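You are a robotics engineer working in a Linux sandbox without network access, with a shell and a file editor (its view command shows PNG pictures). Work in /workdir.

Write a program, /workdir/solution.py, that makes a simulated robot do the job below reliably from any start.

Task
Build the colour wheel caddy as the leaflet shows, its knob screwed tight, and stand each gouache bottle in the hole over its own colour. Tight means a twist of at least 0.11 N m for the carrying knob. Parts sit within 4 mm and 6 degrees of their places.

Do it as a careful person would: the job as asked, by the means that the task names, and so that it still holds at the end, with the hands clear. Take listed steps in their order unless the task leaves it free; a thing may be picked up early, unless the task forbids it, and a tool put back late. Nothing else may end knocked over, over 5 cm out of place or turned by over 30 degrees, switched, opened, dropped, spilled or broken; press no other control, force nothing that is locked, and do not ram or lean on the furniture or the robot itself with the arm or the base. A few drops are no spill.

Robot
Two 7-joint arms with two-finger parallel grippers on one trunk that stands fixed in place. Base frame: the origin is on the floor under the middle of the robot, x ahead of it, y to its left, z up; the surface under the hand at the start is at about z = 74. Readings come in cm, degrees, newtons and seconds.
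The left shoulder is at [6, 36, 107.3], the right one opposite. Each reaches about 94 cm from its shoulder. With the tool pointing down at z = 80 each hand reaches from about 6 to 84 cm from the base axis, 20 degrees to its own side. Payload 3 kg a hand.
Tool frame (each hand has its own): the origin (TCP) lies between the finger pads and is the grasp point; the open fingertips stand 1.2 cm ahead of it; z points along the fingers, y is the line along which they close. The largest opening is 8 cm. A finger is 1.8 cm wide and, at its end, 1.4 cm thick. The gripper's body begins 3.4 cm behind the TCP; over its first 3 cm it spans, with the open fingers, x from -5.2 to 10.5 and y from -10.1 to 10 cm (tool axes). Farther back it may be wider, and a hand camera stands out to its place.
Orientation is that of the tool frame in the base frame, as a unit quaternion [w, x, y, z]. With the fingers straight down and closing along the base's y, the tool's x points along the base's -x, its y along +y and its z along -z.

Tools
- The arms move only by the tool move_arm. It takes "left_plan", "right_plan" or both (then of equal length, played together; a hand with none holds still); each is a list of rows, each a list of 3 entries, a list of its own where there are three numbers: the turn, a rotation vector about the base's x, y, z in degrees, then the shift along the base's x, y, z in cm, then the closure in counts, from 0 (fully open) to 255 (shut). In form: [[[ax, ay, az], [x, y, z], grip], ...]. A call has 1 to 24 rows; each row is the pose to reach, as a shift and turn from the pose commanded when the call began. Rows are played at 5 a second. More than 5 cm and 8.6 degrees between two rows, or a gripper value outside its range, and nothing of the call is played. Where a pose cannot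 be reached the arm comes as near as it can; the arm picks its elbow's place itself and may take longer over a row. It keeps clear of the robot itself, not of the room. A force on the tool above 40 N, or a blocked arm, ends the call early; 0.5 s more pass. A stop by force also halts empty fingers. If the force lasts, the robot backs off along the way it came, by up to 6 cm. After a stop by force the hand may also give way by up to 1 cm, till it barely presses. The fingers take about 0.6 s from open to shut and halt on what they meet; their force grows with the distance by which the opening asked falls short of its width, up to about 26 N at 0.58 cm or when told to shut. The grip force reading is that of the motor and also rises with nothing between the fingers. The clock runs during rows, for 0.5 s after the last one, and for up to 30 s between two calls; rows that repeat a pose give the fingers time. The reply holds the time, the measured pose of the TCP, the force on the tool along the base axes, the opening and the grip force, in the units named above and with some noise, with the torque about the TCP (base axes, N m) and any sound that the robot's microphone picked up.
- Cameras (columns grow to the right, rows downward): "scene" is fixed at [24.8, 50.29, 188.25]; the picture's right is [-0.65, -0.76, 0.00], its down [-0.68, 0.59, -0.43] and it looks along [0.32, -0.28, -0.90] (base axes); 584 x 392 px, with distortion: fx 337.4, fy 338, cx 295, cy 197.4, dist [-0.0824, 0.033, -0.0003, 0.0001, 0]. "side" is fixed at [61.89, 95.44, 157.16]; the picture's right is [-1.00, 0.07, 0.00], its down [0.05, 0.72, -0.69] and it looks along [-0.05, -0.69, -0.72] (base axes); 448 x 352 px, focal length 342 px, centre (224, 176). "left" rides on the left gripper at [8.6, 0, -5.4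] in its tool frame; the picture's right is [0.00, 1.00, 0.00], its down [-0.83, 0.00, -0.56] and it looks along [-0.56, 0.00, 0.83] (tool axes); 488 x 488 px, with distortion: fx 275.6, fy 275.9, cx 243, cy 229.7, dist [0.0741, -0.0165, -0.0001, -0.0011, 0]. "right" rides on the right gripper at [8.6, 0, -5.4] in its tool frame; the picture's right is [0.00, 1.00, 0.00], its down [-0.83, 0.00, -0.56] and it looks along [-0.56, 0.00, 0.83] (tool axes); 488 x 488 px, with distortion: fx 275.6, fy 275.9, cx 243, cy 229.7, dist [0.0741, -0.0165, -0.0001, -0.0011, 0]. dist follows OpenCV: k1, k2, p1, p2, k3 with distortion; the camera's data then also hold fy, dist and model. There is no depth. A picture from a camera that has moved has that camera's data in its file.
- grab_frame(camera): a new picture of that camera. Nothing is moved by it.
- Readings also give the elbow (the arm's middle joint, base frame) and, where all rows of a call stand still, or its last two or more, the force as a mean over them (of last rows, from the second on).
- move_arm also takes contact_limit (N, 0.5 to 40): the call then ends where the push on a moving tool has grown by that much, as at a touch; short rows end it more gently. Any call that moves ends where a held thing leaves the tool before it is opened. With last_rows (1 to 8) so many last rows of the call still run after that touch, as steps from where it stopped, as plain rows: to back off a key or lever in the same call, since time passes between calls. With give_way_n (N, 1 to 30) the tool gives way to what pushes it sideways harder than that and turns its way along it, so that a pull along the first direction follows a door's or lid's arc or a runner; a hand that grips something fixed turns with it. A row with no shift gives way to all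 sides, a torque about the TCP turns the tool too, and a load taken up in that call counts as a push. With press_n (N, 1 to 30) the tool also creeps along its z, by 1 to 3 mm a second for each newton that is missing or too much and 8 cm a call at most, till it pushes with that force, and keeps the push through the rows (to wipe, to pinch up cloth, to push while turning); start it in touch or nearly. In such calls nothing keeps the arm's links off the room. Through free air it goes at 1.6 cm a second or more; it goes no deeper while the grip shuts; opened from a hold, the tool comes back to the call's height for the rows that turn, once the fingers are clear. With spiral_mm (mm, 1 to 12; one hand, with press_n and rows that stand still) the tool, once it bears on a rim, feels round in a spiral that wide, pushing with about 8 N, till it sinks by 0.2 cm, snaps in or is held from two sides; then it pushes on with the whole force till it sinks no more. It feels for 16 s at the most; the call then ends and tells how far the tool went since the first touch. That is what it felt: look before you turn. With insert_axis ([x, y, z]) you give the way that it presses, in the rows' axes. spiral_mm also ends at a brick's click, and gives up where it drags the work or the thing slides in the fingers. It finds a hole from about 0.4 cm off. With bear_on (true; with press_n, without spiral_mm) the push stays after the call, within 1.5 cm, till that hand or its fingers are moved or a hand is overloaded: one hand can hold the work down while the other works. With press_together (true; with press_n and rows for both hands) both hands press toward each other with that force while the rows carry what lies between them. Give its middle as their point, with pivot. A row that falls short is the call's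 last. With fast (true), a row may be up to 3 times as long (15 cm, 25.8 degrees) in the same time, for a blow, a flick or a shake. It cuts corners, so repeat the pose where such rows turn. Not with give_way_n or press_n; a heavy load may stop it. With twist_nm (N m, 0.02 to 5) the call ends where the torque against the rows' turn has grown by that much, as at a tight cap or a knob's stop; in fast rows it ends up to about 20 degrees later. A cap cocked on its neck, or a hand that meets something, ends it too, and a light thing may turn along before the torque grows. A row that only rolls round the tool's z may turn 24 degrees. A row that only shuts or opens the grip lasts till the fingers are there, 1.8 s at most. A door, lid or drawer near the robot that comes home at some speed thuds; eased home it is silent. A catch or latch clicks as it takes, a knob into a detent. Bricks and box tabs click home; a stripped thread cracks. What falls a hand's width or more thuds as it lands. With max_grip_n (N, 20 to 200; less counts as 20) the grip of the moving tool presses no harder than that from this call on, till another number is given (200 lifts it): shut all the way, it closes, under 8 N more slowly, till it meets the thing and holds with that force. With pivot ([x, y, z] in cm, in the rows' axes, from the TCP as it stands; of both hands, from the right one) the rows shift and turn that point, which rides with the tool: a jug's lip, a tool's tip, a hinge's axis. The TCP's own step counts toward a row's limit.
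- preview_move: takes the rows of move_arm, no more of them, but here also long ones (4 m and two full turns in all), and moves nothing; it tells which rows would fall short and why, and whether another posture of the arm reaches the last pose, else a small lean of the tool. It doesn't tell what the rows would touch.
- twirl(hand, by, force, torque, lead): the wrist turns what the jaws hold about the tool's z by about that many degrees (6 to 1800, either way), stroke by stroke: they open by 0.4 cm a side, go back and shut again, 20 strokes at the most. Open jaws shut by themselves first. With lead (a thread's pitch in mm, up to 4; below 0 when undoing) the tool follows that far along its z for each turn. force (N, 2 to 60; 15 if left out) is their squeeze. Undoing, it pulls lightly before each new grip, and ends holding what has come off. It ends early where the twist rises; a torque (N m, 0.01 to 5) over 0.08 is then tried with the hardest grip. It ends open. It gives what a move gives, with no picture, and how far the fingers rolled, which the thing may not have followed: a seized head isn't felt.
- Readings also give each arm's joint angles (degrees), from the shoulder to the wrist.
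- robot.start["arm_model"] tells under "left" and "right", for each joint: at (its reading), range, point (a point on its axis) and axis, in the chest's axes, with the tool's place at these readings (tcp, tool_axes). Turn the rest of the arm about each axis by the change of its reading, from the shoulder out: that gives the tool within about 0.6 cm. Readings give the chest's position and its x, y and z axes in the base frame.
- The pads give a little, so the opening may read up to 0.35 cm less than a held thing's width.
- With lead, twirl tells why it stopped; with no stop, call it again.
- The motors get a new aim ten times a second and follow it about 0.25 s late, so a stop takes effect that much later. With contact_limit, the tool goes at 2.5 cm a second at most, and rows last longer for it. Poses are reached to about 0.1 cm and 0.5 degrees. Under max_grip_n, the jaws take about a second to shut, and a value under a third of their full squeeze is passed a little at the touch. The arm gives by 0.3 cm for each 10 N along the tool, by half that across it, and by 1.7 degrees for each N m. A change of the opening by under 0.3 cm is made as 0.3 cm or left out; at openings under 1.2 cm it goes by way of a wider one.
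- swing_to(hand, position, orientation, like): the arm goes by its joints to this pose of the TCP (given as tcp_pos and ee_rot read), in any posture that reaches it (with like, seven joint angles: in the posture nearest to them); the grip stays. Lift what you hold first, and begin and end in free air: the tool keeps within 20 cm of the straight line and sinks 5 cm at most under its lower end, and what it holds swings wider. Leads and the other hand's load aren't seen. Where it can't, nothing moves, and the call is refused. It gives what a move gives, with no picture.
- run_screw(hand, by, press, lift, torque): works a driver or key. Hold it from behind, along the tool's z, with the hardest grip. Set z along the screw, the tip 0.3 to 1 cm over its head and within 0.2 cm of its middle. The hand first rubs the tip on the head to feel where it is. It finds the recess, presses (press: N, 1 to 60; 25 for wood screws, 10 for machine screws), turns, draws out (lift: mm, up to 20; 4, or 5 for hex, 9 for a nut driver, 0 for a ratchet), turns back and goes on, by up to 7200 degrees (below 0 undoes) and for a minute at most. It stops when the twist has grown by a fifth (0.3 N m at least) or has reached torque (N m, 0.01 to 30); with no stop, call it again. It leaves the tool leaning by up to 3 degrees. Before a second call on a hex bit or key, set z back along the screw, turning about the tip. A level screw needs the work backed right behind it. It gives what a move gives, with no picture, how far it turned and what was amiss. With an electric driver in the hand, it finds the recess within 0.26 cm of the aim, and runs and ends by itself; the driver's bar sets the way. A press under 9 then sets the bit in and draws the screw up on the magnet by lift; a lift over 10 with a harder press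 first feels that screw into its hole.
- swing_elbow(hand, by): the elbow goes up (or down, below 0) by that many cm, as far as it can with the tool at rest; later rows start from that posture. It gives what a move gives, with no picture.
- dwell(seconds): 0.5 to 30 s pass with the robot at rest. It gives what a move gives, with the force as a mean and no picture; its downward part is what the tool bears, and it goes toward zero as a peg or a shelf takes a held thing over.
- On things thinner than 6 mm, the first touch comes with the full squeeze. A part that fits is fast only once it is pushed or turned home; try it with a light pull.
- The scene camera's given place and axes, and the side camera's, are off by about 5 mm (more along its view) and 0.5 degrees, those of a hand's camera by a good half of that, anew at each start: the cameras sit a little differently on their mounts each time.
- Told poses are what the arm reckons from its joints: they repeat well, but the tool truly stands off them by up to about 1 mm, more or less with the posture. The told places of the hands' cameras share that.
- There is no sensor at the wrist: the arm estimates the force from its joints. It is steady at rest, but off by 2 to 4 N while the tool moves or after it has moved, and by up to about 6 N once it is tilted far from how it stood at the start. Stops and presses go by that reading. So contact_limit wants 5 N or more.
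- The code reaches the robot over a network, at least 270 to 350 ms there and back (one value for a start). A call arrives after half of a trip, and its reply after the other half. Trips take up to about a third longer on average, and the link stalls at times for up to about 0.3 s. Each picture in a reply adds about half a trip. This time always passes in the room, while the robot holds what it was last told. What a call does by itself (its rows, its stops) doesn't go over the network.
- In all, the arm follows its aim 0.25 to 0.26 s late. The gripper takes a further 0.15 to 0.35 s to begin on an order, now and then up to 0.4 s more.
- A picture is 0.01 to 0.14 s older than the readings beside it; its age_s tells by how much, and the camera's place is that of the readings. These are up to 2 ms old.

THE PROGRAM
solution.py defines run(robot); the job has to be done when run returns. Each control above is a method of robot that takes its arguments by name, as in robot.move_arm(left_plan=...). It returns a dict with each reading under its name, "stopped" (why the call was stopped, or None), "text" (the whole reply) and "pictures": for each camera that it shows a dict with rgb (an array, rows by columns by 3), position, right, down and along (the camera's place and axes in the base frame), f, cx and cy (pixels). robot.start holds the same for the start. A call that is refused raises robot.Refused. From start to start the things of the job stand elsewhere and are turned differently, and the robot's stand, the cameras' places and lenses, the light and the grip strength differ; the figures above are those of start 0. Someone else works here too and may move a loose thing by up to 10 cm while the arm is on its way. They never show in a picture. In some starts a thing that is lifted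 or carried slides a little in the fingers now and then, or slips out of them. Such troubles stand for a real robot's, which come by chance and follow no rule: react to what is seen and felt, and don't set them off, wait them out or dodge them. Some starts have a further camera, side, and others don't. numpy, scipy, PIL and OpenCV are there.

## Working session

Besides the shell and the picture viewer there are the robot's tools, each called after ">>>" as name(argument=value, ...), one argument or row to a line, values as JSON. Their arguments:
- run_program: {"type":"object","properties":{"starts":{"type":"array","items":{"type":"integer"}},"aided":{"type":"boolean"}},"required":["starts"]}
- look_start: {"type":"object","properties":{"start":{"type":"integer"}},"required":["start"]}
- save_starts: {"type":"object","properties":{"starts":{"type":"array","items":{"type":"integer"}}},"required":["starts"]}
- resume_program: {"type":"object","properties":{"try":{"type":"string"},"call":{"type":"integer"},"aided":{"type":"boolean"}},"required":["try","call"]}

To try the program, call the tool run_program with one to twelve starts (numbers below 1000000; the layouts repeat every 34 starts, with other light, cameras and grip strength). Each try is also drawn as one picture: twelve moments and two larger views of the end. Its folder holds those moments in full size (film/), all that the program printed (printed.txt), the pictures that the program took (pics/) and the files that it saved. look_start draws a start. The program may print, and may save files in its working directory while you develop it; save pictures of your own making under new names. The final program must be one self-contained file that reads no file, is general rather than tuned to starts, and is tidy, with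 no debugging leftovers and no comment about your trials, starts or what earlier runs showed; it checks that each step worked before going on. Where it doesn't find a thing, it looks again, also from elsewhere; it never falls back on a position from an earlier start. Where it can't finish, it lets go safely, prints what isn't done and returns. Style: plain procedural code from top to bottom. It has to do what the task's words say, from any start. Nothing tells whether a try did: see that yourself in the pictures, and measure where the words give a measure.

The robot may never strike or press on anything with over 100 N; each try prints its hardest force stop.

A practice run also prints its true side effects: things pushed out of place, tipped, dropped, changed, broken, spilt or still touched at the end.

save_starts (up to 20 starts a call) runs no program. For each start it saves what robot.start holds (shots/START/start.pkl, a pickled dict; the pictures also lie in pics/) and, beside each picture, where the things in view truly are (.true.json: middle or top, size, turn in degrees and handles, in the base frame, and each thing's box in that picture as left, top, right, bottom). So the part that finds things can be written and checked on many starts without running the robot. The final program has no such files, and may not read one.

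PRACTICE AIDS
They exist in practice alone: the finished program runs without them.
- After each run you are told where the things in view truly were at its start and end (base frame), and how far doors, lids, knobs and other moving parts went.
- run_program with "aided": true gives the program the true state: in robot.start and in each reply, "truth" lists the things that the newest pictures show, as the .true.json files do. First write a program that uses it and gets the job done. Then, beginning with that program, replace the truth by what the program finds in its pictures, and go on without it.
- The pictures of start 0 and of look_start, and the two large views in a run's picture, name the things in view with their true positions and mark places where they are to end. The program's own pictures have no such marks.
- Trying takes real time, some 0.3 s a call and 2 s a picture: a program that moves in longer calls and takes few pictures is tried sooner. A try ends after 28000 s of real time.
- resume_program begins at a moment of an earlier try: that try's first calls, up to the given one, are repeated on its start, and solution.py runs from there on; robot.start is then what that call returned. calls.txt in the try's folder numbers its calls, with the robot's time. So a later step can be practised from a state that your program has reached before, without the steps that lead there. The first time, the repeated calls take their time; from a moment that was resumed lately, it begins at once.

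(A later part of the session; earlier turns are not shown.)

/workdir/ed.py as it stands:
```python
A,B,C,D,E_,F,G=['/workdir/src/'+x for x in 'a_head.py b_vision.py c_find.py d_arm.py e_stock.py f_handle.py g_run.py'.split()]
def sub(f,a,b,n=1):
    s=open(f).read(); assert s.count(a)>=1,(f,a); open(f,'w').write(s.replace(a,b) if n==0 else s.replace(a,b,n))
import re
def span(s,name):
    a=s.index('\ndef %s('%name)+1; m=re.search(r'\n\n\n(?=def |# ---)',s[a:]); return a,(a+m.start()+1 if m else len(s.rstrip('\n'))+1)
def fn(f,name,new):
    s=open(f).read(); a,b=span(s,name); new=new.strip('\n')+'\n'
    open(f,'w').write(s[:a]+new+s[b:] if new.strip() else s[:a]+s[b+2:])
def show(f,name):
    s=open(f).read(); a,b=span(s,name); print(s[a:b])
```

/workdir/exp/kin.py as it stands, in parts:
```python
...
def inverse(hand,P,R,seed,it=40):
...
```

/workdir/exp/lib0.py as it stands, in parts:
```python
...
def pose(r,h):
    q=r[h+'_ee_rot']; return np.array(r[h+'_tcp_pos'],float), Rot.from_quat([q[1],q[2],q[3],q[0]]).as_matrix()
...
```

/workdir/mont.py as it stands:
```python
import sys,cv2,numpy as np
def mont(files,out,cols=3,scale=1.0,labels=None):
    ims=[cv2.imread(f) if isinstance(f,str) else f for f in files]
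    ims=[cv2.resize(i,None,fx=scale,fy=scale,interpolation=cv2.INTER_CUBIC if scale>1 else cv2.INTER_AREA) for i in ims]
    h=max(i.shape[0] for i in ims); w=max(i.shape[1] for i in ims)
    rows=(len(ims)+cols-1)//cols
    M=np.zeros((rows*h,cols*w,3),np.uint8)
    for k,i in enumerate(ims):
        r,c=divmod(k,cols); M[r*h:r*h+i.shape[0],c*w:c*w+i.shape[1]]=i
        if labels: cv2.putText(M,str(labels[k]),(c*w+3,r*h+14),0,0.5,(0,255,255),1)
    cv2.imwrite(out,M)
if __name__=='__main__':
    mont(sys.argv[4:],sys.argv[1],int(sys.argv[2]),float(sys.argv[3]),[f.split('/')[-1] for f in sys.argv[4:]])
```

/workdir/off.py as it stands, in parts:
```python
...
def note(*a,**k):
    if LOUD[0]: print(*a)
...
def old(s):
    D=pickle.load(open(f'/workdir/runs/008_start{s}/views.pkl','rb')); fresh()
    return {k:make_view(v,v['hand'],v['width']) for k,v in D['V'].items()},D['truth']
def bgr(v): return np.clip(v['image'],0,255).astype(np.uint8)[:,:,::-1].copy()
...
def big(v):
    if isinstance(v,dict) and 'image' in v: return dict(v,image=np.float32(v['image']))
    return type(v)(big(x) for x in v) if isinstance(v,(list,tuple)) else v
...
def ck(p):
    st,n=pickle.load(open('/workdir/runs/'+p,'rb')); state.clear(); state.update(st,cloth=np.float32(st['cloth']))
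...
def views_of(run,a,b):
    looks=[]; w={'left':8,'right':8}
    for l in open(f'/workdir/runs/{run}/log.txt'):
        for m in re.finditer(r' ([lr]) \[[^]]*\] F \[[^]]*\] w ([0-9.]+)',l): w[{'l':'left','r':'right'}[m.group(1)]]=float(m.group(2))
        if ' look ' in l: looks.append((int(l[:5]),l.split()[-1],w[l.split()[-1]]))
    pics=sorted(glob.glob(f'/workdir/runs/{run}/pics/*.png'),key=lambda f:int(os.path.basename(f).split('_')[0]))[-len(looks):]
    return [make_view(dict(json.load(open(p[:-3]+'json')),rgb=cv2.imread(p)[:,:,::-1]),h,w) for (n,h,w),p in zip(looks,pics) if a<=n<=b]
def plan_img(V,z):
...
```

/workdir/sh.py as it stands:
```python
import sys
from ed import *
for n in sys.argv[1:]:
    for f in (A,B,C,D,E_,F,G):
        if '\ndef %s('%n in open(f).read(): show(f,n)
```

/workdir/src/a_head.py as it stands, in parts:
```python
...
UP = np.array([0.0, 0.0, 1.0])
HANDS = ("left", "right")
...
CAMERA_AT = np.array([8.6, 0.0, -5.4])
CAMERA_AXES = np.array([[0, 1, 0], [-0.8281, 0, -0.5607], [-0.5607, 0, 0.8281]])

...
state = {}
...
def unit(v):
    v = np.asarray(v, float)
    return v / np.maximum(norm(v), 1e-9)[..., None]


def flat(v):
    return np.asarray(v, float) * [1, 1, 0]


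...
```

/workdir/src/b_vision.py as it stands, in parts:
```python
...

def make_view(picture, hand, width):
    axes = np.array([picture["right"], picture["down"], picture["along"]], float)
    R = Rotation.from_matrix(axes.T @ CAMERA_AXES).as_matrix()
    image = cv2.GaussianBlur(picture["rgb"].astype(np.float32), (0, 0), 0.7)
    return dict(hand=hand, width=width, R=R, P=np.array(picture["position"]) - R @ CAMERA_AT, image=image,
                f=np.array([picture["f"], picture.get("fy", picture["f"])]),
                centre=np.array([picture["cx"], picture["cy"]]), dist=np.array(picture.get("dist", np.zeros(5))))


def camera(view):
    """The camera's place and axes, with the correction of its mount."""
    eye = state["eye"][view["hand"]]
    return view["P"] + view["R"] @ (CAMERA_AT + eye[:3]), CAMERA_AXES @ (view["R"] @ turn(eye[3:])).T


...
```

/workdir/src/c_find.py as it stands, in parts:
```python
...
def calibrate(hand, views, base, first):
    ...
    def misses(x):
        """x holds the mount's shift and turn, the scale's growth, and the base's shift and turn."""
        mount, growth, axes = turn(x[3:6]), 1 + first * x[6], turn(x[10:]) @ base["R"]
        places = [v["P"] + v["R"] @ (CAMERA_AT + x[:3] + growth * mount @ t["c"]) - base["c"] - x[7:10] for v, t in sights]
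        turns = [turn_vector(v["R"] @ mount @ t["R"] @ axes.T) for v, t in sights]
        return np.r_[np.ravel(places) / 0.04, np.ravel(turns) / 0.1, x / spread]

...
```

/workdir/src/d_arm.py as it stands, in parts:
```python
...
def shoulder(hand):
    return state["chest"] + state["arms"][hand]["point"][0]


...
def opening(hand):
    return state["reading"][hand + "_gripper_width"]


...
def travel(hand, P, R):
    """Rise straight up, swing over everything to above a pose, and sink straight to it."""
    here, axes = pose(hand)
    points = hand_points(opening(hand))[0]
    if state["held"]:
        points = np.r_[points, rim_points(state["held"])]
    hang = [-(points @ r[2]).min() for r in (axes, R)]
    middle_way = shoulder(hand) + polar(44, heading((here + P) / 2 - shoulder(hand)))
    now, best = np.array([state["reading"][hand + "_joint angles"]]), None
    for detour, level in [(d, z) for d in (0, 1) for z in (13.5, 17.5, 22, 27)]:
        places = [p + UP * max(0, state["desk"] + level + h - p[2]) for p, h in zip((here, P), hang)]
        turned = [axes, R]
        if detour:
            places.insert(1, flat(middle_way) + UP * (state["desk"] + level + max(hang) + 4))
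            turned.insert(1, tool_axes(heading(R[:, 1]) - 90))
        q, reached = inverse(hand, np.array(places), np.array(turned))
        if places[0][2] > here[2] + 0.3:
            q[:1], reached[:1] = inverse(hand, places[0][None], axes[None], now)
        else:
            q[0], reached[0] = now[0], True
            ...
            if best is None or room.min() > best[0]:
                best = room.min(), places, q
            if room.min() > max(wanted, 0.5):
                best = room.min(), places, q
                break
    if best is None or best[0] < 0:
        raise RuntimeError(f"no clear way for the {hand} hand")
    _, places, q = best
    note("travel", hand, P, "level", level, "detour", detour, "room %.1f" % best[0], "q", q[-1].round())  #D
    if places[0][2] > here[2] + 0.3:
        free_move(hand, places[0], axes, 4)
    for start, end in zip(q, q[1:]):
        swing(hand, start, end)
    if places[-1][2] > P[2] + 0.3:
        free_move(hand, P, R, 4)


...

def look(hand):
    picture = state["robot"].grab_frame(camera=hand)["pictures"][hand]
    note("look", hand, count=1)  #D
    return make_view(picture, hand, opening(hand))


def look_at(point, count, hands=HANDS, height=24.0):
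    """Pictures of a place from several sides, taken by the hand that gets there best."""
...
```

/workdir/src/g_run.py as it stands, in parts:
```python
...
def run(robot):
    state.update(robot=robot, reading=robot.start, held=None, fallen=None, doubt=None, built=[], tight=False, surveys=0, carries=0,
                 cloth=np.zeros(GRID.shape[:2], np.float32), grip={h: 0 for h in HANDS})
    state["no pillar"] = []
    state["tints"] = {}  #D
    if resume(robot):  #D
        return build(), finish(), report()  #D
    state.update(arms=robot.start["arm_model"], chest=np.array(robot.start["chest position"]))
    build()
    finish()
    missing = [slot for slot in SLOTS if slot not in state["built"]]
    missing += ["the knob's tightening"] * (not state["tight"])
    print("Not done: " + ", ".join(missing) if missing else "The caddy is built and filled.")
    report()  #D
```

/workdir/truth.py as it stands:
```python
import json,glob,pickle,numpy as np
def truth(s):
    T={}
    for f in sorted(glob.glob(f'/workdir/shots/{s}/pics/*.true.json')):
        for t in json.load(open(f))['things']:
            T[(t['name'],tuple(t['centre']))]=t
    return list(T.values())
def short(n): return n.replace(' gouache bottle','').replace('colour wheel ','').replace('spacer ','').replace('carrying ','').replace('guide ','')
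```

```bash
cd /workdir && rm -rf src_bak13 && cp -r src src_bak13 && cat > e1.py <<'E'
from ed import *
sub(A,"[[0, 1, 0], [-0.8281, 0, -0.5607], [-0.5607, 0, 0.8281]]","[[0, 1, 0], [-0.82687, 0, -0.5624], [-0.5624, 0, 0.82687]]")
sub(B,"def make_view(picture, hand, width):","def make_view(picture, hand, width, mount):")
sub(B,'''    return dict(hand=hand, width=width, R=R, P=np.array(picture["position"]) - R @ CAMERA_AT, image=image,''',
'''    return dict(hand=hand, width=width, mount=mount, R=R, P=picture["position"] - R @ mount, image=image,''')
sub(B,'''view["R"] @ (CAMERA_AT + eye[:3])''','''view["R"] @ (view["mount"] + eye[:3])''')
sub(C,'''v["R"] @ (CAMERA_AT + x[:3]''','''v["R"] @ (v["mount"] + x[:3]''')
fn(D,'look','''
def look(hand):
    picture, (P, R) = state["robot"].grab_frame(camera=hand)["pictures"][hand], pose(hand)
    note("look", hand, count=1)  #D
    state["mounts"][hand].append((picture["position"] - P) @ R)
    return make_view(picture, hand, opening(hand), np.median(state["mounts"][hand], axis=0))
''')
sub(G,"grip={h: 0 for h in HANDS})","grip={h: 0 for h in HANDS}, mounts={h: [] for h in HANDS})")
sub('/workdir/off.py',"make_view(v,v['hand'],v['width'])","make_view(v,v['hand'],v['width'],CAMERA_AT)")
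sub('/workdir/off.py',"[:,:,::-1]),h,w) for","[:,:,::-1]),h,w,np.median(state['mounts'][h],axis=0) if state.get('mounts') else CAMERA_AT) for")
sub('/workdir/off.py',"return dict(v,image=np.float32(v['image']))","return dict(v,image=np.float32(v['image']),mount=v.get('mount',CAMERA_AT))")
E
python3 e1.py; cat dbg.py; cat mis.sh; ./mis.sh 055 200 | grep -A12 252
```

```text
# ---- development aids
import pickle, time, os
np.set_printoptions(precision=2, suppress=True, linewidth=200)
DBG = dict(n=0, log=None, truth=[], dumps=0, t0=time.time())
RESUME = None


def note(*a, brief=0, count=0, loud=0):
    if DBG["log"] is None:
        DBG["log"] = open("log.txt", "w", buffering=1)
    r = state.get("reading", {})
    if brief or count:
        DBG["n"] += 1
    if brief:
        h = a[1].get("hand") or DBG.get("hand", "left")
        a = (*a, *[x for h in HANDS if norm(np.array(r[h + "_tcp_pos"]) - park_place(h)) > 2 for x in (h[0], r[h + "_tcp_pos"], "F", r.get(h + "_mean force", r[h + "_wrist_force"]), "w", r[h + "_gripper_width"])], "STOP " + str(r["stopped"]) if r["stopped"] else "",
             {k: v for k, v in r.items() if not k.startswith(("left_", "right_", "chest", "left joints", "right joints", "stopped")) and k not in ("t", "text", "truth", "pictures", "stopped")} or "")
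    line = "%4d t%6.1f r%4.0f " % (DBG["n"], r.get("t", 0), time.time() - DBG["t0"]) + " ".join(str(x) for x in a).replace("np.float64", "").replace("np.int64", "").replace("array", "")
    DBG["log"].write(line + "\n")
    if loud > 1:
        print(line)


def truth_error(t):
    c = [x for x in DBG["truth"] if t["kind"] in x["name"]]
    if not c:
        return ""
    m = middle(t) + state["scale"] * {"plate": 0.5, "base": 2.6}.get(t["kind"], 0) * t["R"][:, 2]
    x = min(c, key=lambda x: norm(m - x["centre"]))
    return "TRUE[%s e%s tilt %.1f/%s]" % (x["name"].split()[0], m - x["centre"], tilt(t), x["tilt"])


def small(v):
    if isinstance(v, dict) and "image" in v:
        return dict({k: x for k, x in v.items() if k not in ("mask", "masked")}, image=np.round(v["image"]).astype(np.uint8))
    return type(v)(small(x) for x in v) if isinstance(v, (list, tuple)) else v


def dump(tag, data):
    DBG["dumps"] += 1
    pickle.dump((small(data), {k: v for k, v in state.items() if k not in ("robot", "cloth")}, DBG["truth"]), open("d_%s_%04d.pkl" % (tag, DBG["n"]), "wb"))


def checkpoint(tag):
    note("CHECKPOINT", tag)
    pickle.dump(({k: (np.float16(v) if k == "cloth" else v) for k, v in state.items() if k != "robot"}, DBG["n"]), open("c_%04d.pkl" % DBG["n"], "wb"))
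    DBG.setdefault("tags", []).append(tag)
    return DBG["tags"][-DBG.get("patience", 18):] == [tag] * DBG.get("patience", 18)


def resume(robot):
    grab = robot.grab_frame
    DBG["truth"] = robot.start.get("truth", [])

    def spy(**k):
        r = grab(**k)
        new = DBG["new"] = r.get("truth", [])
        DBG["truth"] = new + [x for x in DBG["truth"] if not any(x["name"] == y["name"] and ("pillar" not in x["name"] or norm(np.array(x["centre"]) - y["centre"]) < 6) for y in new)]
        return r
    robot.grab_frame = spy
    if RESUME:
        st, DBG["n"] = pickle.load(open(RESUME, "rb"))
        state.update(st, cloth=np.float32(st["cloth"]))
    return RESUME


def from_dump(robot, path):
    resume(robot)
    data, st, DBG["truth"] = pickle.load(open("/workdir/runs/" + path, "rb"))
    state.update(st, robot=robot, cloth=np.zeros(GRID.shape[:2], np.float32))
    if "left_tcp_pos" in robot.start:
        state["reading"] = robot.start
    return data


def tr(kind, near):
    x = min([x for x in DBG["new"] if kind in x["name"]] + [dict(centre=[0, 0, 0], tilt=99)], key=lambda x: norm(np.array(x["centre"]) - near))
    return x["centre"], x["tilt"]


def brief(*kinds):
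    return " ".join("%s%s/%s/%s" % (x["name"].split()[-1][:3], x["centre"], x["tilt"], x.get("turn", x.get("yaw"))) for k in kinds for x in DBG["new"] if k in x["name"])


def report():
    print("built", len(state["built"]), "calls", DBG["n"], "real %.0f" % (time.time() - DBG["t0"]))
#!/bin/bash
for r in runs/$1_*; do echo == $r; grep -E "MISHAP|NOT SEATED|passed its limit|leant|REFUSED|roll aside|carried|SLID" $r/log.txt | sed -E 's/ t *[0-9.]+ r *[0-9]+//; s/the (left|right) hand was stopped in row [0-9]+ \((left|right) hand\): //; s/; the commanded.*//; s/ at call.*//' | cut -c1-${2:-140}; done
== runs/055_start252
 184 REFUSED [  48.   61.   -0.   64.   -8.   14. -170.] [12. 51.  0. 68. 41. 78. 59.] [47.5, 60.7, 0.0, 63.8, -7.9, 14.0, -170.2]
 185 REFUSED [  48.   61.   -0.   64.   -8.   14. -170.] [ 30.  56.  -0.  66.  17.  46. -56.] [47.5, 60.7, 0.0, 63.8, -7.9, 14.0, -170.2]
 188 REFUSED [ 30.  56.  -0.  66.  17.  46. -56.] [12. 51.  0. 68. 41. 78. 59.] [30.7, 55.8, -1.5, 65.8, 18.3, 46.5, -56.7]
 461 MISHAP no clear way for the right hand
 461 MISHAP no clear way for the right hand
 461 MISHAP no clear way for the right hand
 461 MISHAP no clear way for the right hand
 522 MISHAP no clear way for the right hand
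 522 MISHAP no clear way for the right hand
 522 MISHAP no clear way for the right hand
 522 MISHAP no clear way for the right hand
== runs/055_start254
```

```bash
cd /workdir && awk '$1>=448 && $1<=475' runs/055_start252/log.txt | cut -c1-230; ls runs/055_start252/c_04* runs/055_start252/c_05*; cat t22.py
```

```text
 448 t 881.6 r1309 move_arm {} r [77.84, -6.86, 95.65] F [-0.3, 1.0, 1.2] w 3.35  
 449 t 881.6 r1309 look right
 449 t 881.6 r1309 plate [-0.   -0.05  0.02] -0.56 score 0.90 330
 449 t 881.6 r1310 base [-0.02  0.    0.02] -0.02 score 0.89 127 TRUE[colour e[-0.03 -0.05  0.06] tilt 0.0/0]
 449 t 881.6 r1310 seated? red [-0.02  0.01 -0.02] tilt 0.2 score 0.74 140 TRUE[red e[-0.04  0.01  0.12] tilt 0.2/0]
 449 t 881.6 r1310 CHECKPOINT ['red']
 449 t 881.6 r1311 PLAN bottle orange [ 85.53 -28.17  78.55] tilt 0 right ((9.55, 0, 0, 1.8), (45)) cost 4.3 orange [75.98 -2.15 75.03] 0.0
 450 t 885.8 r1313 move_arm {} r [77.83, -6.86, 95.63] F [-0.93, 0.99, 1.32] w 7.99  
 450 t 885.8 r1313 travel right [ 85.53 -28.17  91.55] level 13.5 detour 0 room 2.8 q [  6.  63.  -0.  42.  -0.  75. -39.]
 451 t 889.2 r1315 swing_to {'hand': 'right'} r [85.53, -28.15, 91.52] F [-1.1, 0.3, 0.8] w 7.99  
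 452 t 889.2 r1316 look right
 452 t 889.2 r1316 follow bottle orange [ 85.41 -28.26  78.61] moved [-0.13 -0.09  0.07] tilt 0.0 score 0.76 TRUE[orange e[-0.09 -0.06  0.11] tilt 0.0/0]
 452 t 889.2 r1316 follow bottle blue [ 88.71 -22.65  78.49] moved [ 0.06  0.06 -0.03] tilt 0.0 score 0.79 TRUE[blue e[ 0.01  0.05 -0.01] tilt 0.0/0]
 452 t 889.2 r1316 follow bottle pink [ 88.11 -39.46  78.61] moved [-0.08  0.02 -0.07] tilt 0.0 score 0.72 TRUE[pink e[-0.09  0.04  0.11] tilt 0.0/0]
 453 t 891.4 r1317 move_arm {} r [85.41, -28.25, 85.69] F [-0.6, 1.8, 1.1] w 4.28  
 454 t 891.4 r1318 look right
 454 t 891.4 r1318 follow bottle orange [ 85.42 -28.27  78.58] moved [ 0.01 -0.01 -0.03] tilt 0.0 score 0.71 TRUE[orange e[-0.08 -0.07  0.08] tilt 0.0/0]
 455 t 894.7 r1320 move_arm {'contact_limit': 9} r [85.39, -28.26, 82.9] F [-1.6, 0.5, 1.7] w 4.28  
 456 t 894.7 r1321 look right
 456 t 894.7 r1321 at grip [-0.01 -0.01  0.02] 0.69 TRUE[orange e[-0.09 -0.08  0.1 ] tilt 0.0/0] tcp err [-0.03  0.01 -0.06]
 457 t 897.4 r1324 move_arm {} r [85.38, -28.26, 82.9] F [-1.62, 0.67, 1.83] w 2.29  
 458 t 897.4 r1326 look right
 459 t 899.0 r1328 move_arm {} r [85.44, -28.24, 84.9] F [-1.7, 0.4, 0.4] w 2.29  
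 460 t 900.2 r1329 move_arm {} r [85.46, -28.25, 88.96] F [-1.2, -2.9, 0.1] w 2.29  
 461 t 900.2 r1330 look right
 461 t 900.2 r1330 hold bottle same 0.96 TRUE[orange e[-0.07 -0.04  0.04] tilt 0.2/1]
 461 t 900.2 r1330 release cost 2.21
 461 t 900.2 r1331 MISHAP no clear way for the right hand at call 461
 461 t 900.2 r1331 CHECKPOINT ['red']
 461 t 900.2 r1331 release cost 1.00
 461 t 900.2 r1331 MISHAP no clear way for the right hand at call 461
 461 t 900.2 r1331 CHECKPOINT ['red']
 461 t 900.2 r1331 release cost 0.01
 461 t 900.2 r1331 MISHAP no clear way for the right hand at call 461
 461 t 900.2 r1331 CHECKPOINT ['red']
 461 t 900.2 r1331 MISHAP no clear way for the right hand at call 461
 461 t 900.2 r1331 CHECKPOINT ['red']
 462 t 905.5 r1337 move_arm {'contact_limit': 6} r [85.41, -28.24, 82.91] F [-1.8, 1.9, 0.0] w 2.29 STOP stopped in row 11 (right hand): the force on the tool changed by as much as was asked; the commanded pose now lies on the row
 463 t 907.2 r1340 move_arm {} r [85.41, -28.23, 82.91] F [-1.92, 2.16, 0.24] w 3.29  
 464 t 908.6 r1341 move_arm {} r [85.44, -28.22, 85.4] F [-2.2, 0.4, 1.4] w 3.29  
 465 t 909.9 r1341 move_arm {} r [85.38, -28.32, 89.88] F [-2.3, -0.3, 0.5] w 3.29  
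 466 t 912.2 r1342 move_arm {} r [85.38, -28.31, 89.87] F [-2.12, -0.08, 0.44] w 7.99  
 466 t 912.2 r1342 travel right [ 80.46 -19.8  100.62] level 13.5 detour 0 room 2.8 q [ 15.  42.  -0.  67. -12.  68.  79.]
 467 t 916.0 r1345 swing_to {'hand': 'right'} r [80.46, -19.72, 100.56] F [-1.8, -0.8, 2.6] w 7.99  
 468 t 916.0 r1345 look right
 468 t 916.0 r1345 travel right [ 64.46 -28.32 102.86] level 13.5 detour 0 room 2.8 q [  7.   1.  -0. 133.  -9.  21.  15.]
 469 t 919.3 r1347 swing_to {'hand': 'right'} r [64.41, -28.26, 102.83] F [-2.9, -0.6, 0.9] w 7.99  
 470 t 919.3 r1348 look right
 470 t 919.3 r1348 travel right [ 83.06 -29.66  98.71] level 13.5 detour 0 room 2.8 q [  5.  49.  -0.  56.  -0.  74. -25.]
 471 t 922.9 r1350 swing_to {'hand': 'right'} r [83.11, -29.61, 98.66] F [-2.0, 1.2, 1.9] w 7.99  
 472 t 922.9 r1350 look right
 472 t 922.9 r1350 travel right [ 83.59 -27.29  97.3 ] level 13.5 detour 0 room 2.8 q [   8.   44.   -0.   69.   -7.   59. -139.]
 473 t 927.0 r1353 swing_to {'hand': 'right'} r [83.55, -27.24, 97.33] F [-2.3, 0.6, 1.0] w 7.99  
 474 t 927.0 r1353 look right
 474 t 927.0 r1354 travel right [71.34 -6.77 96.71] level 13.5 detour 0 room 2.8 q [24. 35. -0. 83. -0. 62. 84.]
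 475 t 933.8 r1357 swing_to {'hand': 'right'} r [71.32, -6.72, 96.72] F [-1.6, -0.3, 1.9] w 7.99  
runs/055_start252/c_0418.pkl
runs/055_start252/c_0449.pkl
runs/055_start252/c_0461.pkl
runs/055_start252/c_0480.pkl
runs/055_start252/c_0510.pkl
runs/055_start252/c_0522.pkl
runs/055_start252/c_0541.pkl
runs/055_start252/c_0571.pkl
from off import *
import off
def carry_out(thing,plan): print('PLAN',thing['kind'],thing.get('slot'),middle(thing),tilt(thing).round(),plan['hand'],plan['hold'],'%.1f'%plan['cost'],plan['goal'].get('slot'),plan['goal']['c'],tilt(plan['goal']).round())
def roll_aside(thing,plan): print('ROLL',thing['kind'],middle(thing),plan['shift'],plan['cost'])
off.carry_out=carry_out; off.roll_aside=roll_aside; off.inspect=lambda t:True; off.search=lambda:print('search')
for c in sys.argv[1:]:
    ck(c); t0=time.time()
    done=next(k for k,s in enumerate(STEPS) if not set(s)<=set(state['built']))
    advance([s for s in STEPS[done] if s not in state['built']]); print('%.0f s'%(time.time()-t0))
```

```bash
cd /workdir && cat > t76.py <<'E'
from off import *
import off
ck('055_start252/c_0461.pkl')
h='right'; P,R=pose(h); print(P,state['reading'][h+'_joint angles'],state['arms'][h]['range'])
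now=np.array([state['reading'][h+'_joint angles']])
off.STRAIGHT_ELBOW=5
for z in (89,91,93,95,97,99,101):
    print(z,inverse(h,np.array([[*P[:2],z]]),R[None],now))
E
python3 t76.py; grep -n "STRAIGHT_ELBOW" src/*.py
```

```text
[ 85.46 -28.25  88.96] [5.6, 63.5, -0.2, 45.0, 0.4, 71.4, -39.6] [[-164.0, 164.0], [-99.0, 99.0], [-164.0, 164.0], [6.0, 174.0], [-164.0, 164.0], [-33.0, 179.0], [-209.0, 119.0]]
89 (array([[  5.5 ,  63.53,  -0.  ,  44.88,   0.25,  71.54, -39.6 ]]), array([ True]))
91 (array([[  5.5 ,  62.47,  -0.  ,  43.88,   0.25,  73.61, -39.59]]), array([ True]))
93 (array([[  5.5 ,  61.81,  -0.  ,  42.16,   0.25,  75.99, -39.58]]), array([ True]))
95 (array([[  5.5 ,  61.7 ,  -0.  ,  39.44,   0.25,  78.82, -39.57]]), array([ True]))
97 (array([[  5.5 ,  62.67,  -0.  ,  34.76,   0.24,  82.53, -39.55]]), array([ True]))
99 (array([[  5.5 ,  65.48,   0.  ,  26.76,   0.24,  87.52, -39.53]]), array([ True]))
101 (array([[  5.49,  66.19,   0.01,  22.65,   0.23,  90.59, -39.52]]), array([False]))
src/a_head.py:18:STRAIGHT_ELBOW, LINK_RADIUS, RELEASE_SLACK, SNUG, ROLLING_WIDTH = 38, 6.2, 0.9, 0.5, 1.8
src/d_arm.py:24:    limits[3, 0] = STRAIGHT_ELBOW
src/d_arm.py:113:             + 2 * ramp(q[:, 3], 65, STRAIGHT_ELBOW) ** 2 + np.abs(q[:, 4]) / 100 + 3 * ramp(np.abs(q[:, 4]), 110, 140)
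```

```bash
cd /workdir && cat > e2.py <<'E'
from ed import *
sub(D,'''    """Rise straight up, swing over everything to above a pose, and sink straight to it."""''',
'''    """Rise, swing over everything to above a pose, and sink to it; at the end of the arm's reach the rise leans toward the shoulder."""''')
sub(D,'''    for detour, level in [(d, z) for d in (0, 1) for z in (13.5, 17.5, 22, 27)]:
        places = [p + UP * max(0, state["desk"] + level + h - p[2]) for p, h in zip((here, P), hang)]
''','''    for lean, detour, level in product((0, 0.2), (0, 1), (13.5, 17.5, 22, 27)):
        places = [p + (UP + lean * unit(flat(shoulder(hand) - p))) * max(0, state["desk"] + level + h - p[2]) for p, h in zip((here, P), hang)]
''')
sub(D,'''"detour", detour, "room''','''"detour", detour, "lean", lean, "room''')
E
python3 e2.py; grep -c mount src/*.py; cat t74.py; cat feelstat.py; for r in runs/05[35]_*; do grep -A60 "PLAN knob.* knob \[" $r/log.txt | grep -E " feel " | head -4 | cut -c20-110 | sed "s|^|${r:5} |"; done
```

```text
src/a_head.py:0
src/b_vision.py:4
src/c_find.py:5
src/d_arm.py:2
src/e_stock.py:0
src/f_handle.py:0
src/g_run.py:1
import glob,re,collections,sys
import numpy as np
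D=collections.defaultdict(list)
for pre in sys.argv[1:]:
  for r in sorted(glob.glob('runs/%s_*/log.txt'%pre)):
    sc=1
    for l in open(r):
        m=re.search(r'calibrated .*\] ([0-9.]+) TRUE',l) or re.search(r'calibrated .*\] ([0-9.]+) *$',l)
        if m: sc=float(m[1])
        m=re.search(r' PLAN (\w+) ',l)
        if m: kind=m[1]
        m=re.search(r' feel .* at \[([^]]*)\]',l)
        if m: D[kind].append((float(m[1].split()[2]),sc,r[5:-8]))
for k,v in D.items():
    z=np.array([x[0] for x in v if '244' not in x[2]]); h,e=np.histogram(z,np.arange(-0.5,1.6,0.05))
    print(k,' '.join('%.2f:%d'%(a,n) for a,n in zip(e,h) if n))
print(sorted((round(x[1],3),x[0]) for x in D['knob']))
import glob,collections,re,sys
import numpy as np
R=collections.defaultdict(list); B=[]; CS=collections.defaultdict(list)
for r in sorted(glob.glob('runs/%s*/log.txt'%sys.argv[1])):
    cur=None; cal={}
    for l in open(r):
        m=re.search(r'calibrated (\w+).*score ([0-9.]+)',l)
        if m: cal[m[1]]=float(m[2])
        m=re.search(r' PLAN (\w+) .* (left|right) \(\(([0-9.]+), (-?\d+)',l)
        if m: cur=[m[1],int(m[4]),0,cal.get(m[2],0)]; R[(m[1],int(m[4]) if m[1]=='pillar' else 0)].append(cur)
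        if m and m[1]=='pillar': CS[min(int(cur[3]*50)/50,.96)].append(cur)
        if ' feel ' in l and cur: cur[2]+=1
        m=re.search(r' base \[.*score ([0-9.]+) (\d+) TRUE\[colour e\[([^]]*)\]',l)
        if m: B.append((float(m[1]),int(m[2]),np.linalg.norm([float(x) for x in m[3].split()]),r[5:-8],l[:5]))
for k in sorted(R):
    n=[c[2] for c in R[k] if c[2]]
    if n: print(k,len(n),'mean %.2f'%np.mean(n),np.bincount(n)[1:])
for k in sorted(CS):
    n=[c[2] for c in CS[k] if c[2]]
    if n: print('cal',k,len(n),'mean %.2f'%np.mean(n),np.bincount(n)[1:])
if len(sys.argv)>2:
    for lo in np.arange(0,.75,.05):
        b=[x for x in B if lo<=x[0]<lo+.05]; print('%.2f'%lo,'good',sum(x[2]<.4 for x in b),'bad',sum(x[2]>=.4 for x in b),[(x[3],x[4],round(float(x[2]),1)) for x in b if x[2]>=.4][:2] if lo>.3 else '')
053_start228 feel [0. 0. 0.] at [ 0.03 -0.02  0.67] tool [-0.01 -0.03] [0.0, -1.1, -1.5]
053_start229 feel [0. 0. 0.] at [-0.06  0.02  0.65] tool [-0.03 -0.05] [-1.2, 0.2, -0.3]
053_start230 feel [0. 0. 0.] at [-0.   -0.04  0.48] tool [ 0.04 -0.02] [0.7, 1.1, 1.6]
053_start231 feel [0. 0. 0.] at [-0.   -0.09  0.4 ] tool [ 0.08 -0.04] [-1.2, -0.7, 0.8]
053_start232 feel [0. 0. 0.] at [0.02 0.03 1.09] tool [-0.02  0.02] [0.0, 1.6, -1.1]
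053_start232 feel [-0.04 -0.04  0.  ] at [-0.03  0.06  0.59] tool [-0.06 -0.02] [0.5, 1.2, 0.2]
053_start233 feel [0. 0. 0.] at [-0.04 -0.05  0.58] tool [-0.05  0.03] [1.1, 0.3, 1.0]
053_start234 feel [0. 0. 0.] at [0.03 0.   1.17] tool [0.01 0.03] [-1.3, -1.3, -0.9]
053_start234 feel [-0.06  0.    0.  ] at [-0.05  0.03  0.8 ] tool [-0.05 -0.03] [-2.9, -0.4, -0.1]
053_start237 feel [0. 0. 0.] at [0.03 0.09 0.49] tool [-0.07  0.07] [-0.2, 2.3, 0.8]
053_start239 feel [0. 0. 0.] at [-0.02 -0.04  0.62] tool [-0.04  0.01] [-1.6, -2.5, -0.4]
053_start240 feel [0. 0. 0.] at [-0.04  0.04  0.55] tool [0.03 0.05] [0.0, 0.1, 2.0]
053_start242 feel [0. 0. 0.] at [0.   0.05 0.43] tool [0.05 0.01] [-1.4, 0.4, 3.4]
055_start241 feel [0. 0. 0.] at [-0.04  0.03  0.56] tool [0.02 0.04] [-0.4, 0.4, 2.9]
055_start243 feel [0. 0. 0.] at [-0.05 -0.02  0.74] tool [-0.01 -0.06] [-0.1, -0.4, -0.3]
055_start244 feel [0. 0. 0.] at [0.04 0.   1.39] tool [0.   0.04] [1.3, -0.6, 3.8]
055_start244 feel [-0.04 -0.04  0.  ] at [-0.06 -0.02  1.38] tool [ 0.   -0.07] [1.2, 0.8, 3.5]
055_start244 feel [-0.02  0.06  0.  ] at [0.01 0.16 0.95] tool [-0.16  0.03] [0.9, 3.7, 1.7]
055_start244 feel [ 0.02 -0.08  0.  ] at [-0.   -0.07  0.97] tool [ 0.06 -0.01] [1.6, 0.6, 3.3]
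055_start245 feel [0. 0. 0.] at [0.01 0.05 0.41] tool [-0.04  0.03] [3.1, 2.0, 1.9]
055_start246 feel [0. 0. 0.] at [ 0.02 -0.06  0.55] tool [0.06 0.  ] [0.2, 2.2, 1.3]
055_start248 feel [0. 0. 0.] at [-0.02 -0.01  0.4 ] tool [ 0.   -0.03] [-0.4, -0.9, 0.2]
055_start250 feel [0. 0. 0.] at [ 0.03 -0.06  0.63] tool [0.06 0.  ] [0.3, -1.2, 2.0]
055_start251 feel [0. 0. 0.] at [-0.08 -0.03  0.57] tool [-0.05  0.06] [-3.1, -0.9, -0.2]
055_start252 feel [0. 0. 0.] at [ 0.02 -0.07  0.63] tool [-0.05 -0.04] [-5.2, 1.4, 2.1]
055_start254 feel [0. 0. 0.] at [-0.1   0.03  0.54] tool [-0.05 -0.09] [-2.5, -0.5, -1.0]
055_start255 feel [0. 0. 0.] at [-0.03  0.05  0.61] tool [-0.05 -0.02] [-1.7, -0.8, 1.0]
055_start256 feel [0. 0. 0.] at [ 0.04 -0.02  0.54] tool [0.03 0.02] [1.3, 0.2, 0.3]
```

```bash
cd /workdir && python3 t74.py 04 05 | tail -1 | fold -w 220; python3 sh.py measure_caddy seat check_seat refine check_caddy
```

```text
[]
def measure_caddy(views, carried=()):
    """Bring the poses of the base and of the plate on it up to date; false if they are not where they were."""
    base, reaches = state["base"], (12, 8, 5, 3, 2, 2)
    if "plate" in state["built"]:
        plate = seat("plate")
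        found = fit(plate, views, [0.5, 0.5, 0.15], [0, 0, 4], reaches, solids_of(others(plate) + list(carried)))
        note("plate", found["c"] - plate["c"], "%.2f" % wrap(heading(found["R"][:, 0]) - heading(plate["R"][:, 0])), "score %.2f" % found["score"], found["seen"])  #D
        if found["score"] < 0.55:
            return False
        seed = dict(base, c=base["c"] + found["c"] - plate["c"], R=found["R"])
        base = fit(seed, views, [0.1, 0.1, 0.03], [0, 0, 1], (4, 3, 2), solids_of(all_things()[1:] + list(carried)))
        base, state["plate"] = base if base["score"] > 0.6 else dict(seed, score=1), found
    else:
        base = fit(base, views, [0.5, 0.5, 0.15], [0, 0, 4], reaches, solids_of(all_things()[1:] + list(carried)))
    note("base", base["c"] - state["base"]["c"], "%.2f" % wrap(heading(base["R"][:, 0]) - heading(state["base"]["R"][:, 0])), "score %.2f" % base["score"], base["seen"], truth_error(base))  #D
    if base["score"] > 0.45:
        state["base"] = base
    return base["score"] > 0.45

def seat(slot):
    """The place of a part in the caddy."""
    if slot in HUE:
        local = polar(BOTTLE_RING, 45 * list(HUE).index(slot)) - POCKET_DEPTH * UP
    elif slot in PILLARS:
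        local = polar(PIN_RING, 45 + 90 * PILLARS.index(slot)) - PEG * UP
    else:
        local = (PILLAR_BODY + PLATE_THICK + BOSS * (slot == "knob")) * UP
    return make(kind_of(slot), point_on(state["base"], local), state["base"]["R"], slot=slot, score=0.8)

def check_seat(slot, views):
    """Whether the views show a part at its place; if not, it counts as loose again."""
    found = fit_at_seat(slot, views)
    if found["seen"] < 30 or found["score"] > 0.4 and sits(found, slot):
        return True
    note("NOT SEATED", slot)  #D
    dump("unseated", views)  #D
    state["built"].remove(slot)
    if found["score"] > 0.5:
        state["loose"].append(dict(found, hue=HUE.get(slot)))
        name_bottles()
    return False

def refine(seed, views, things, slack=0.6):
    """Fit a loose thing from a seed; one that stands upright keeps standing, and the knob stays on the ground."""
    views = nearest_views(views, middle(seed), 6)
    if not views:
        return dict(seed, score=0.0, seen=0)
    twist = 8 if abs(seed["R"][2, 2]) < 0.999 else [1, 1, 5] if seed["kind"] == "plate" else 0
    reach = slack * views[0]["f"][0] / norm(camera(views[0])[0] - middle(seed))
    reaches = [r for r in (reach, 0.7 * reach, 0.45 * reach, 0.25 * reach) if r > 2.5] + [2.5, 2, 2]
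    gap = seed["c"][2] - ground(seed["c"])
    if seed["kind"] == "knob" and tilt(seed) < 1 and abs(gap) < 0.35:
        seed, slack = dict(seed, c=seed["c"] - gap * UP), [slack, slack, 0]
    return fit(seed, views, slack, twist, reaches, solids_of(things))

def check_caddy():
    """Look the caddy over: find it again if it was moved, and check the parts that show."""
    views = look_at(state["base"]["c"] + 3 * UP, 3, height=29)
    if not measure_caddy(views):
        views += look_at(state["base"]["c"], 4, height=36)
        state["base"] = find_base(views) or state["base"]
        if not measure_caddy(views) and "plate" in state["built"]:
            check_seat("plate", views)
        if not measure_caddy(views):
            raise RuntimeError("the caddy was not found again")
    fixed = PILLARS * bool("plate" in state["built"] or stray_plates()) + ("plate", "knob") * state["tight"]
    for slot in [s for s in state["built"] if s not in fixed]:
        check_seat(slot, views)
    return views
```

```bash
cd /workdir && python3 t74.py '04?' '05?' '03?' | tail -1 | fold -w 220; grep -n -A75 "PLAN knob.* knob \[" runs/055_start244/log.txt | sed -n 28,76p | cut -c1-175
```

```text
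[(0.929, 0.55), (0.931, 0.52), (0.931, 0.55), (0.932, 0.47), (0.933, 0.05), (0.933, 0.24), (0.934, 0.66), (0.934, 1.11), (0.935, 0.54), (0.935, 0.54), (0.935, 0.59), (0.935, 0.94), (0.935, 0.95), (0.936, 0.42), (0.938, 0
.49), (0.939, 0.44), (0.939, 0.85), (0.941, 0.43), (0.942, 0.46), (0.942, 0.76), (0.942, 1.27), (0.946, 0.4), (0.946, 0.48), (0.946, 0.54), (0.947, 0.63), (0.948, 0.67), (0.948, 1.03), (0.949, 0.55), (0.949, 0.62), (0.94
9, 0.65), (0.949, 0.85), (0.949, 0.86), (0.95, 0.38), (0.95, 0.5), (0.95, 0.75), (0.956, 0.47), (0.961, 0.4), (0.961, 0.63), (0.961, 0.63), (0.963, 0.68), (0.964, 0.63), (0.964, 0.65), (0.964, 0.65), (0.964, 0.7), (0.964
, 0.74), (0.965, 0.7), (0.965, 0.76), (0.967, 0.61), (0.968, 0.65), (0.969, 0.48), (0.97, 0.53), (0.973, 0.57), (0.976, 0.52), (0.977, 0.47), (0.978, 0.39), (0.978, 0.49), (0.98, 0.37), (0.98, 0.43), (0.983, 0.41), (0.98
4, 0.49), (0.984, 0.59), (0.984, 1.09), (0.985, 0.51), (0.986, 0.57), (0.987, 0.49), (0.993, 0.58), (0.994, 0.53), (0.994, 0.95), (0.994, 0.95), (0.994, 0.96), (0.994, 0.97), (0.994, 0.97), (0.994, 1.38), (0.994, 1.39), 
(0.994, 1.39), (0.994, 1.4), (0.995, 0.58), (0.995, 0.64), (0.995, 0.77), (0.995, 0.85), (0.995, 0.86), (0.995, 0.88), (0.995, 0.88), (0.995, 0.88), (0.995, 0.89), (0.995, 0.89), (0.995, 0.89), (0.995, 0.9), (0.995, 0.9)
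, (0.995, 1.03), (0.995, 1.04), (0.995, 1.05), (0.995, 1.06), (0.995, 1.13), (0.995, 1.14), (0.995, 1.16), (0.995, 1.19), (0.995, 1.19), (0.995, 1.2), (0.995, 1.2), (0.995, 1.2), (0.995, 1.23), (0.995, 1.25), (0.995, 1.3
5), (0.995, 1.35), (0.995, 1.36), (0.995, 1.36), (0.995, 1.37), (0.995, 1.37), (0.995, 1.37), (0.995, 1.37), (0.995, 1.38), (0.995, 1.46), (0.995, 1.46), (0.995, 1.47), (0.996, 0.7), (0.996, 0.74), (0.997, 0.71), (0.997,
 0.8), (0.997, 1.17), (0.998, 0.74), (0.998, 0.77), (0.999, 0.57), (0.999, 0.62), (0.999, 0.62), (0.999, 0.75), (1, 0.42), (1, 0.52), (1, 0.66), (1.0, 0.73), (1.0, 1.24), (1.001, 0.55), (1.001, 0.66), (1.002, 0.67), (1.0
02, 0.69), (1.002, 0.71), (1.002, 0.79), (1.003, 0.83), (1.004, 0.77), (1.004, 0.79), (1.005, 0.56)]
893- 538 t1025.9 r1485 move_arm {'contact_limit': 8} l [64.21, -2.02, 91.62] F [1.4, 1.2, 2.8] w 3.53  
894- 539 t1027.4 r1486 move_arm {'contact_limit': 8} l [64.24, -2.0, 90.71] F [0.7, -1.0, 2.4] w 3.53  
895- 540 t1027.4 r1487 look left
896- 540 t1027.4 r1487 hold knob same 0.80 TRUE[carrying e[ 0.    0.05 -0.02] tilt 0.3/0]
897- 540 t1027.4 r1487 plate [-0.05 -0.03 -0.02] 0.08 score 0.94 197
898- 540 t1027.4 r1487 base [-0.04  0.01 -0.02] -0.02 score 0.96 59 TRUE[colour e[-0.03  0.05  0.02] tilt 0.0/0]
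899- 541 t1029.4 r1489 move_arm {'contact_limit': 8} l [64.22, -2.01, 90.22] F [0.0, 0.5, 2.5] w 3.53  
900- 542 t1030.6 r1490 move_arm {'contact_limit': 8} l [64.23, -1.99, 89.88] F [1.8, 0.1, 3.1] w 3.53  
901- 543 t1032.7 r1493 move_arm {'contact_limit': 6} l [64.25, -2.0, 89.66] F [1.3, -0.1, 3.6] w 3.53 STOP stopped in row 6 (left hand): the force on the tool changed by as mu
902- 544 t1034.4 r1497 move_arm {'contact_limit': 6} l [64.25, -2.0, 89.66] F [1.3, -0.6, 3.8] w 3.53 STOP stopped in row 5 (left hand): the force on the tool changed by as mu
903- 544 t1034.4 r1497 feel [0. 0. 0.] at [0.04 0.   1.39] tool [0.   0.04] [1.3, -0.6, 3.8]
904- 545 t1034.4 r1499 look left
905- 545 t1034.4 r1499 hold knob same 0.82 TRUE[carrying e[0.04 0.02 0.01] tilt 0.3/0]
906- 546 t1036.4 r1502 move_arm {} l [64.17, -2.04, 90.3] F [2.0, 1.6, 0.4] w 3.53  
907- 547 t1037.6 r1503 move_arm {} l [64.16, -2.03, 89.88] F [0.5, 0.4, 1.4] w 3.53  
908- 548 t1039.7 r1507 move_arm {'contact_limit': 6} l [64.15, -2.02, 89.65] F [1.1, 0.7, 3.5] w 3.53 STOP stopped in row 6 (left hand): the force on the tool changed by as mu
909- 549 t1041.4 r1511 move_arm {'contact_limit': 6} l [64.15, -2.02, 89.65] F [1.2, 0.8, 3.5] w 3.53 STOP stopped in row 4 (left hand): the force on the tool changed by as mu
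910- 549 t1041.4 r1511 feel [-0.04 -0.04  0.  ] at [-0.06 -0.02  1.38] tool [ 0.   -0.07] [1.2, 0.8, 3.5]
911- 550 t1041.4 r1512 look left
912- 550 t1041.4 r1512 hold knob same 0.83 TRUE[carrying e[0.05 0.02 0.02] tilt 0.3/0]
913- 551 t1043.3 r1516 move_arm {} l [64.14, -1.92, 90.28] F [1.3, 0.0, 0.9] w 3.53  
914- 552 t1044.7 r1517 move_arm {} l [64.16, -1.93, 89.89] F [1.8, -0.4, 1.3] w 3.53  
915- 553 t1047.0 r1521 move_arm {'contact_limit': 6} l [64.23, -1.89, 89.25] F [0.7, 3.1, 1.5] w 3.53 STOP stopped in row 8 (left hand): the force on the tool changed by as mu
916- 554 t1048.7 r1525 move_arm {'contact_limit': 6} l [64.22, -1.84, 89.22] F [0.9, 3.7, 1.7] w 3.53 STOP stopped in row 4 (left hand): the force on the tool changed by as mu
917- 554 t1048.7 r1525 feel [-0.02  0.06  0.  ] at [0.01 0.16 0.95] tool [-0.16  0.03] [0.9, 3.7, 1.7]
918- 555 t1048.7 r1527 look left
919- 555 t1048.7 r1527 hold knob same 0.83 TRUE[carrying e[-0.   -0.02 -0.01] tilt 0.5/0]
920- 556 t1050.6 r1530 move_arm {} l [64.22, -2.16, 89.83] F [1.6, 0.1, 1.0] w 3.53  
921- 557 t1051.8 r1532 move_arm {} l [64.25, -2.12, 89.56] F [0.4, -1.1, 2.6] w 3.53  
922- 558 t1053.5 r1536 move_arm {'contact_limit': 6} l [64.21, -2.07, 89.24] F [0.1, 1.6, 2.7] w 3.53 STOP stopped in row 4 (left hand): the force on the tool changed by as mu
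923- 559 t1055.4 r1541 move_arm {'contact_limit': 6} l [64.21, -2.07, 89.24] F [1.6, 0.6, 3.3] w 3.53 STOP stopped in row 5 (left hand): the force on the tool changed by as mu
924- 559 t1055.4 r1541 feel [ 0.02 -0.08  0.  ] at [-0.   -0.07  0.97] tool [ 0.06 -0.01] [1.6, 0.6, 3.3]
925- 560 t1055.4 r1543 look left
926- 560 t1055.4 r1543 hold knob same 0.82 TRUE[carrying e[-0.02  0.06 -0.01] tilt 0.1/0]
927- 561 t1057.5 r1546 move_arm {} l [64.25, -1.92, 89.84] F [1.7, 0.9, 1.5] w 3.53  
928- 562 t1058.7 r1548 move_arm {} l [64.23, -1.93, 89.59] F [0.7, -0.5, 2.3] w 3.53  
929- 563 t1061.0 r1554 move_arm {'contact_limit': 6} l [64.22, -1.98, 89.23] F [1.1, -0.4, 1.7] w 3.53 STOP stopped in row 7 (left hand): the force on the tool changed by as m
930- 564 t1062.6 r1558 move_arm {'contact_limit': 6} l [64.22, -1.98, 89.23] F [1.2, -0.7, 1.6] w 3.53 STOP stopped in row 4 (left hand): the force on the tool changed by as m
931- 564 t1062.6 r1558 feel [0.04 0.08 0.  ] at [0.01 0.02 0.96] tool [-0.02  0.01] [1.2, -0.7, 1.6]
932- 565 t1062.6 r1560 look left
933- 565 t1062.6 r1560 hold knob same 0.83 TRUE[carrying e[ 0.02  0.05 -0.02] tilt 0.4/0]
934- 566 t1064.6 r1563 move_arm {} l [64.43, -1.99, 89.81] F [1.1, 0.8, 1.0] w 3.53  
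935- 567 t1065.9 r1565 move_arm {} l [64.29, -2.07, 89.67] F [0.9, 1.1, 4.6] w 3.53  
936- 568 t1067.7 r1569 move_arm {'contact_limit': 6} l [64.29, -2.07, 89.67] F [1.3, 0.6, 3.0] w 3.53 STOP stopped in row 4 (left hand): the force on the tool changed by as mu
937- 568 t1067.7 r1569 feel [ 0.1  -0.06  0.  ] at [ 0.08 -0.07  1.4 ] tool [0.08 0.06] [1.3, 0.6, 3.0]
938- 569 t1067.7 r1571 look left
939- 569 t1067.7 r1571 hold knob same 0.83 TRUE[carrying e[-0.01 -0.02  0.01] tilt 0.4/0]
940- 570 t1069.7 r1573 move_arm {} l [64.09, -1.96, 90.26] F [2.0, 0.7, 0.2] w 3.53  
941- 571 t1070.7 r1574 move_arm {} l [64.09, -1.96, 89.98] F [2.2, 1.2, 0.9] w 3.53  
```

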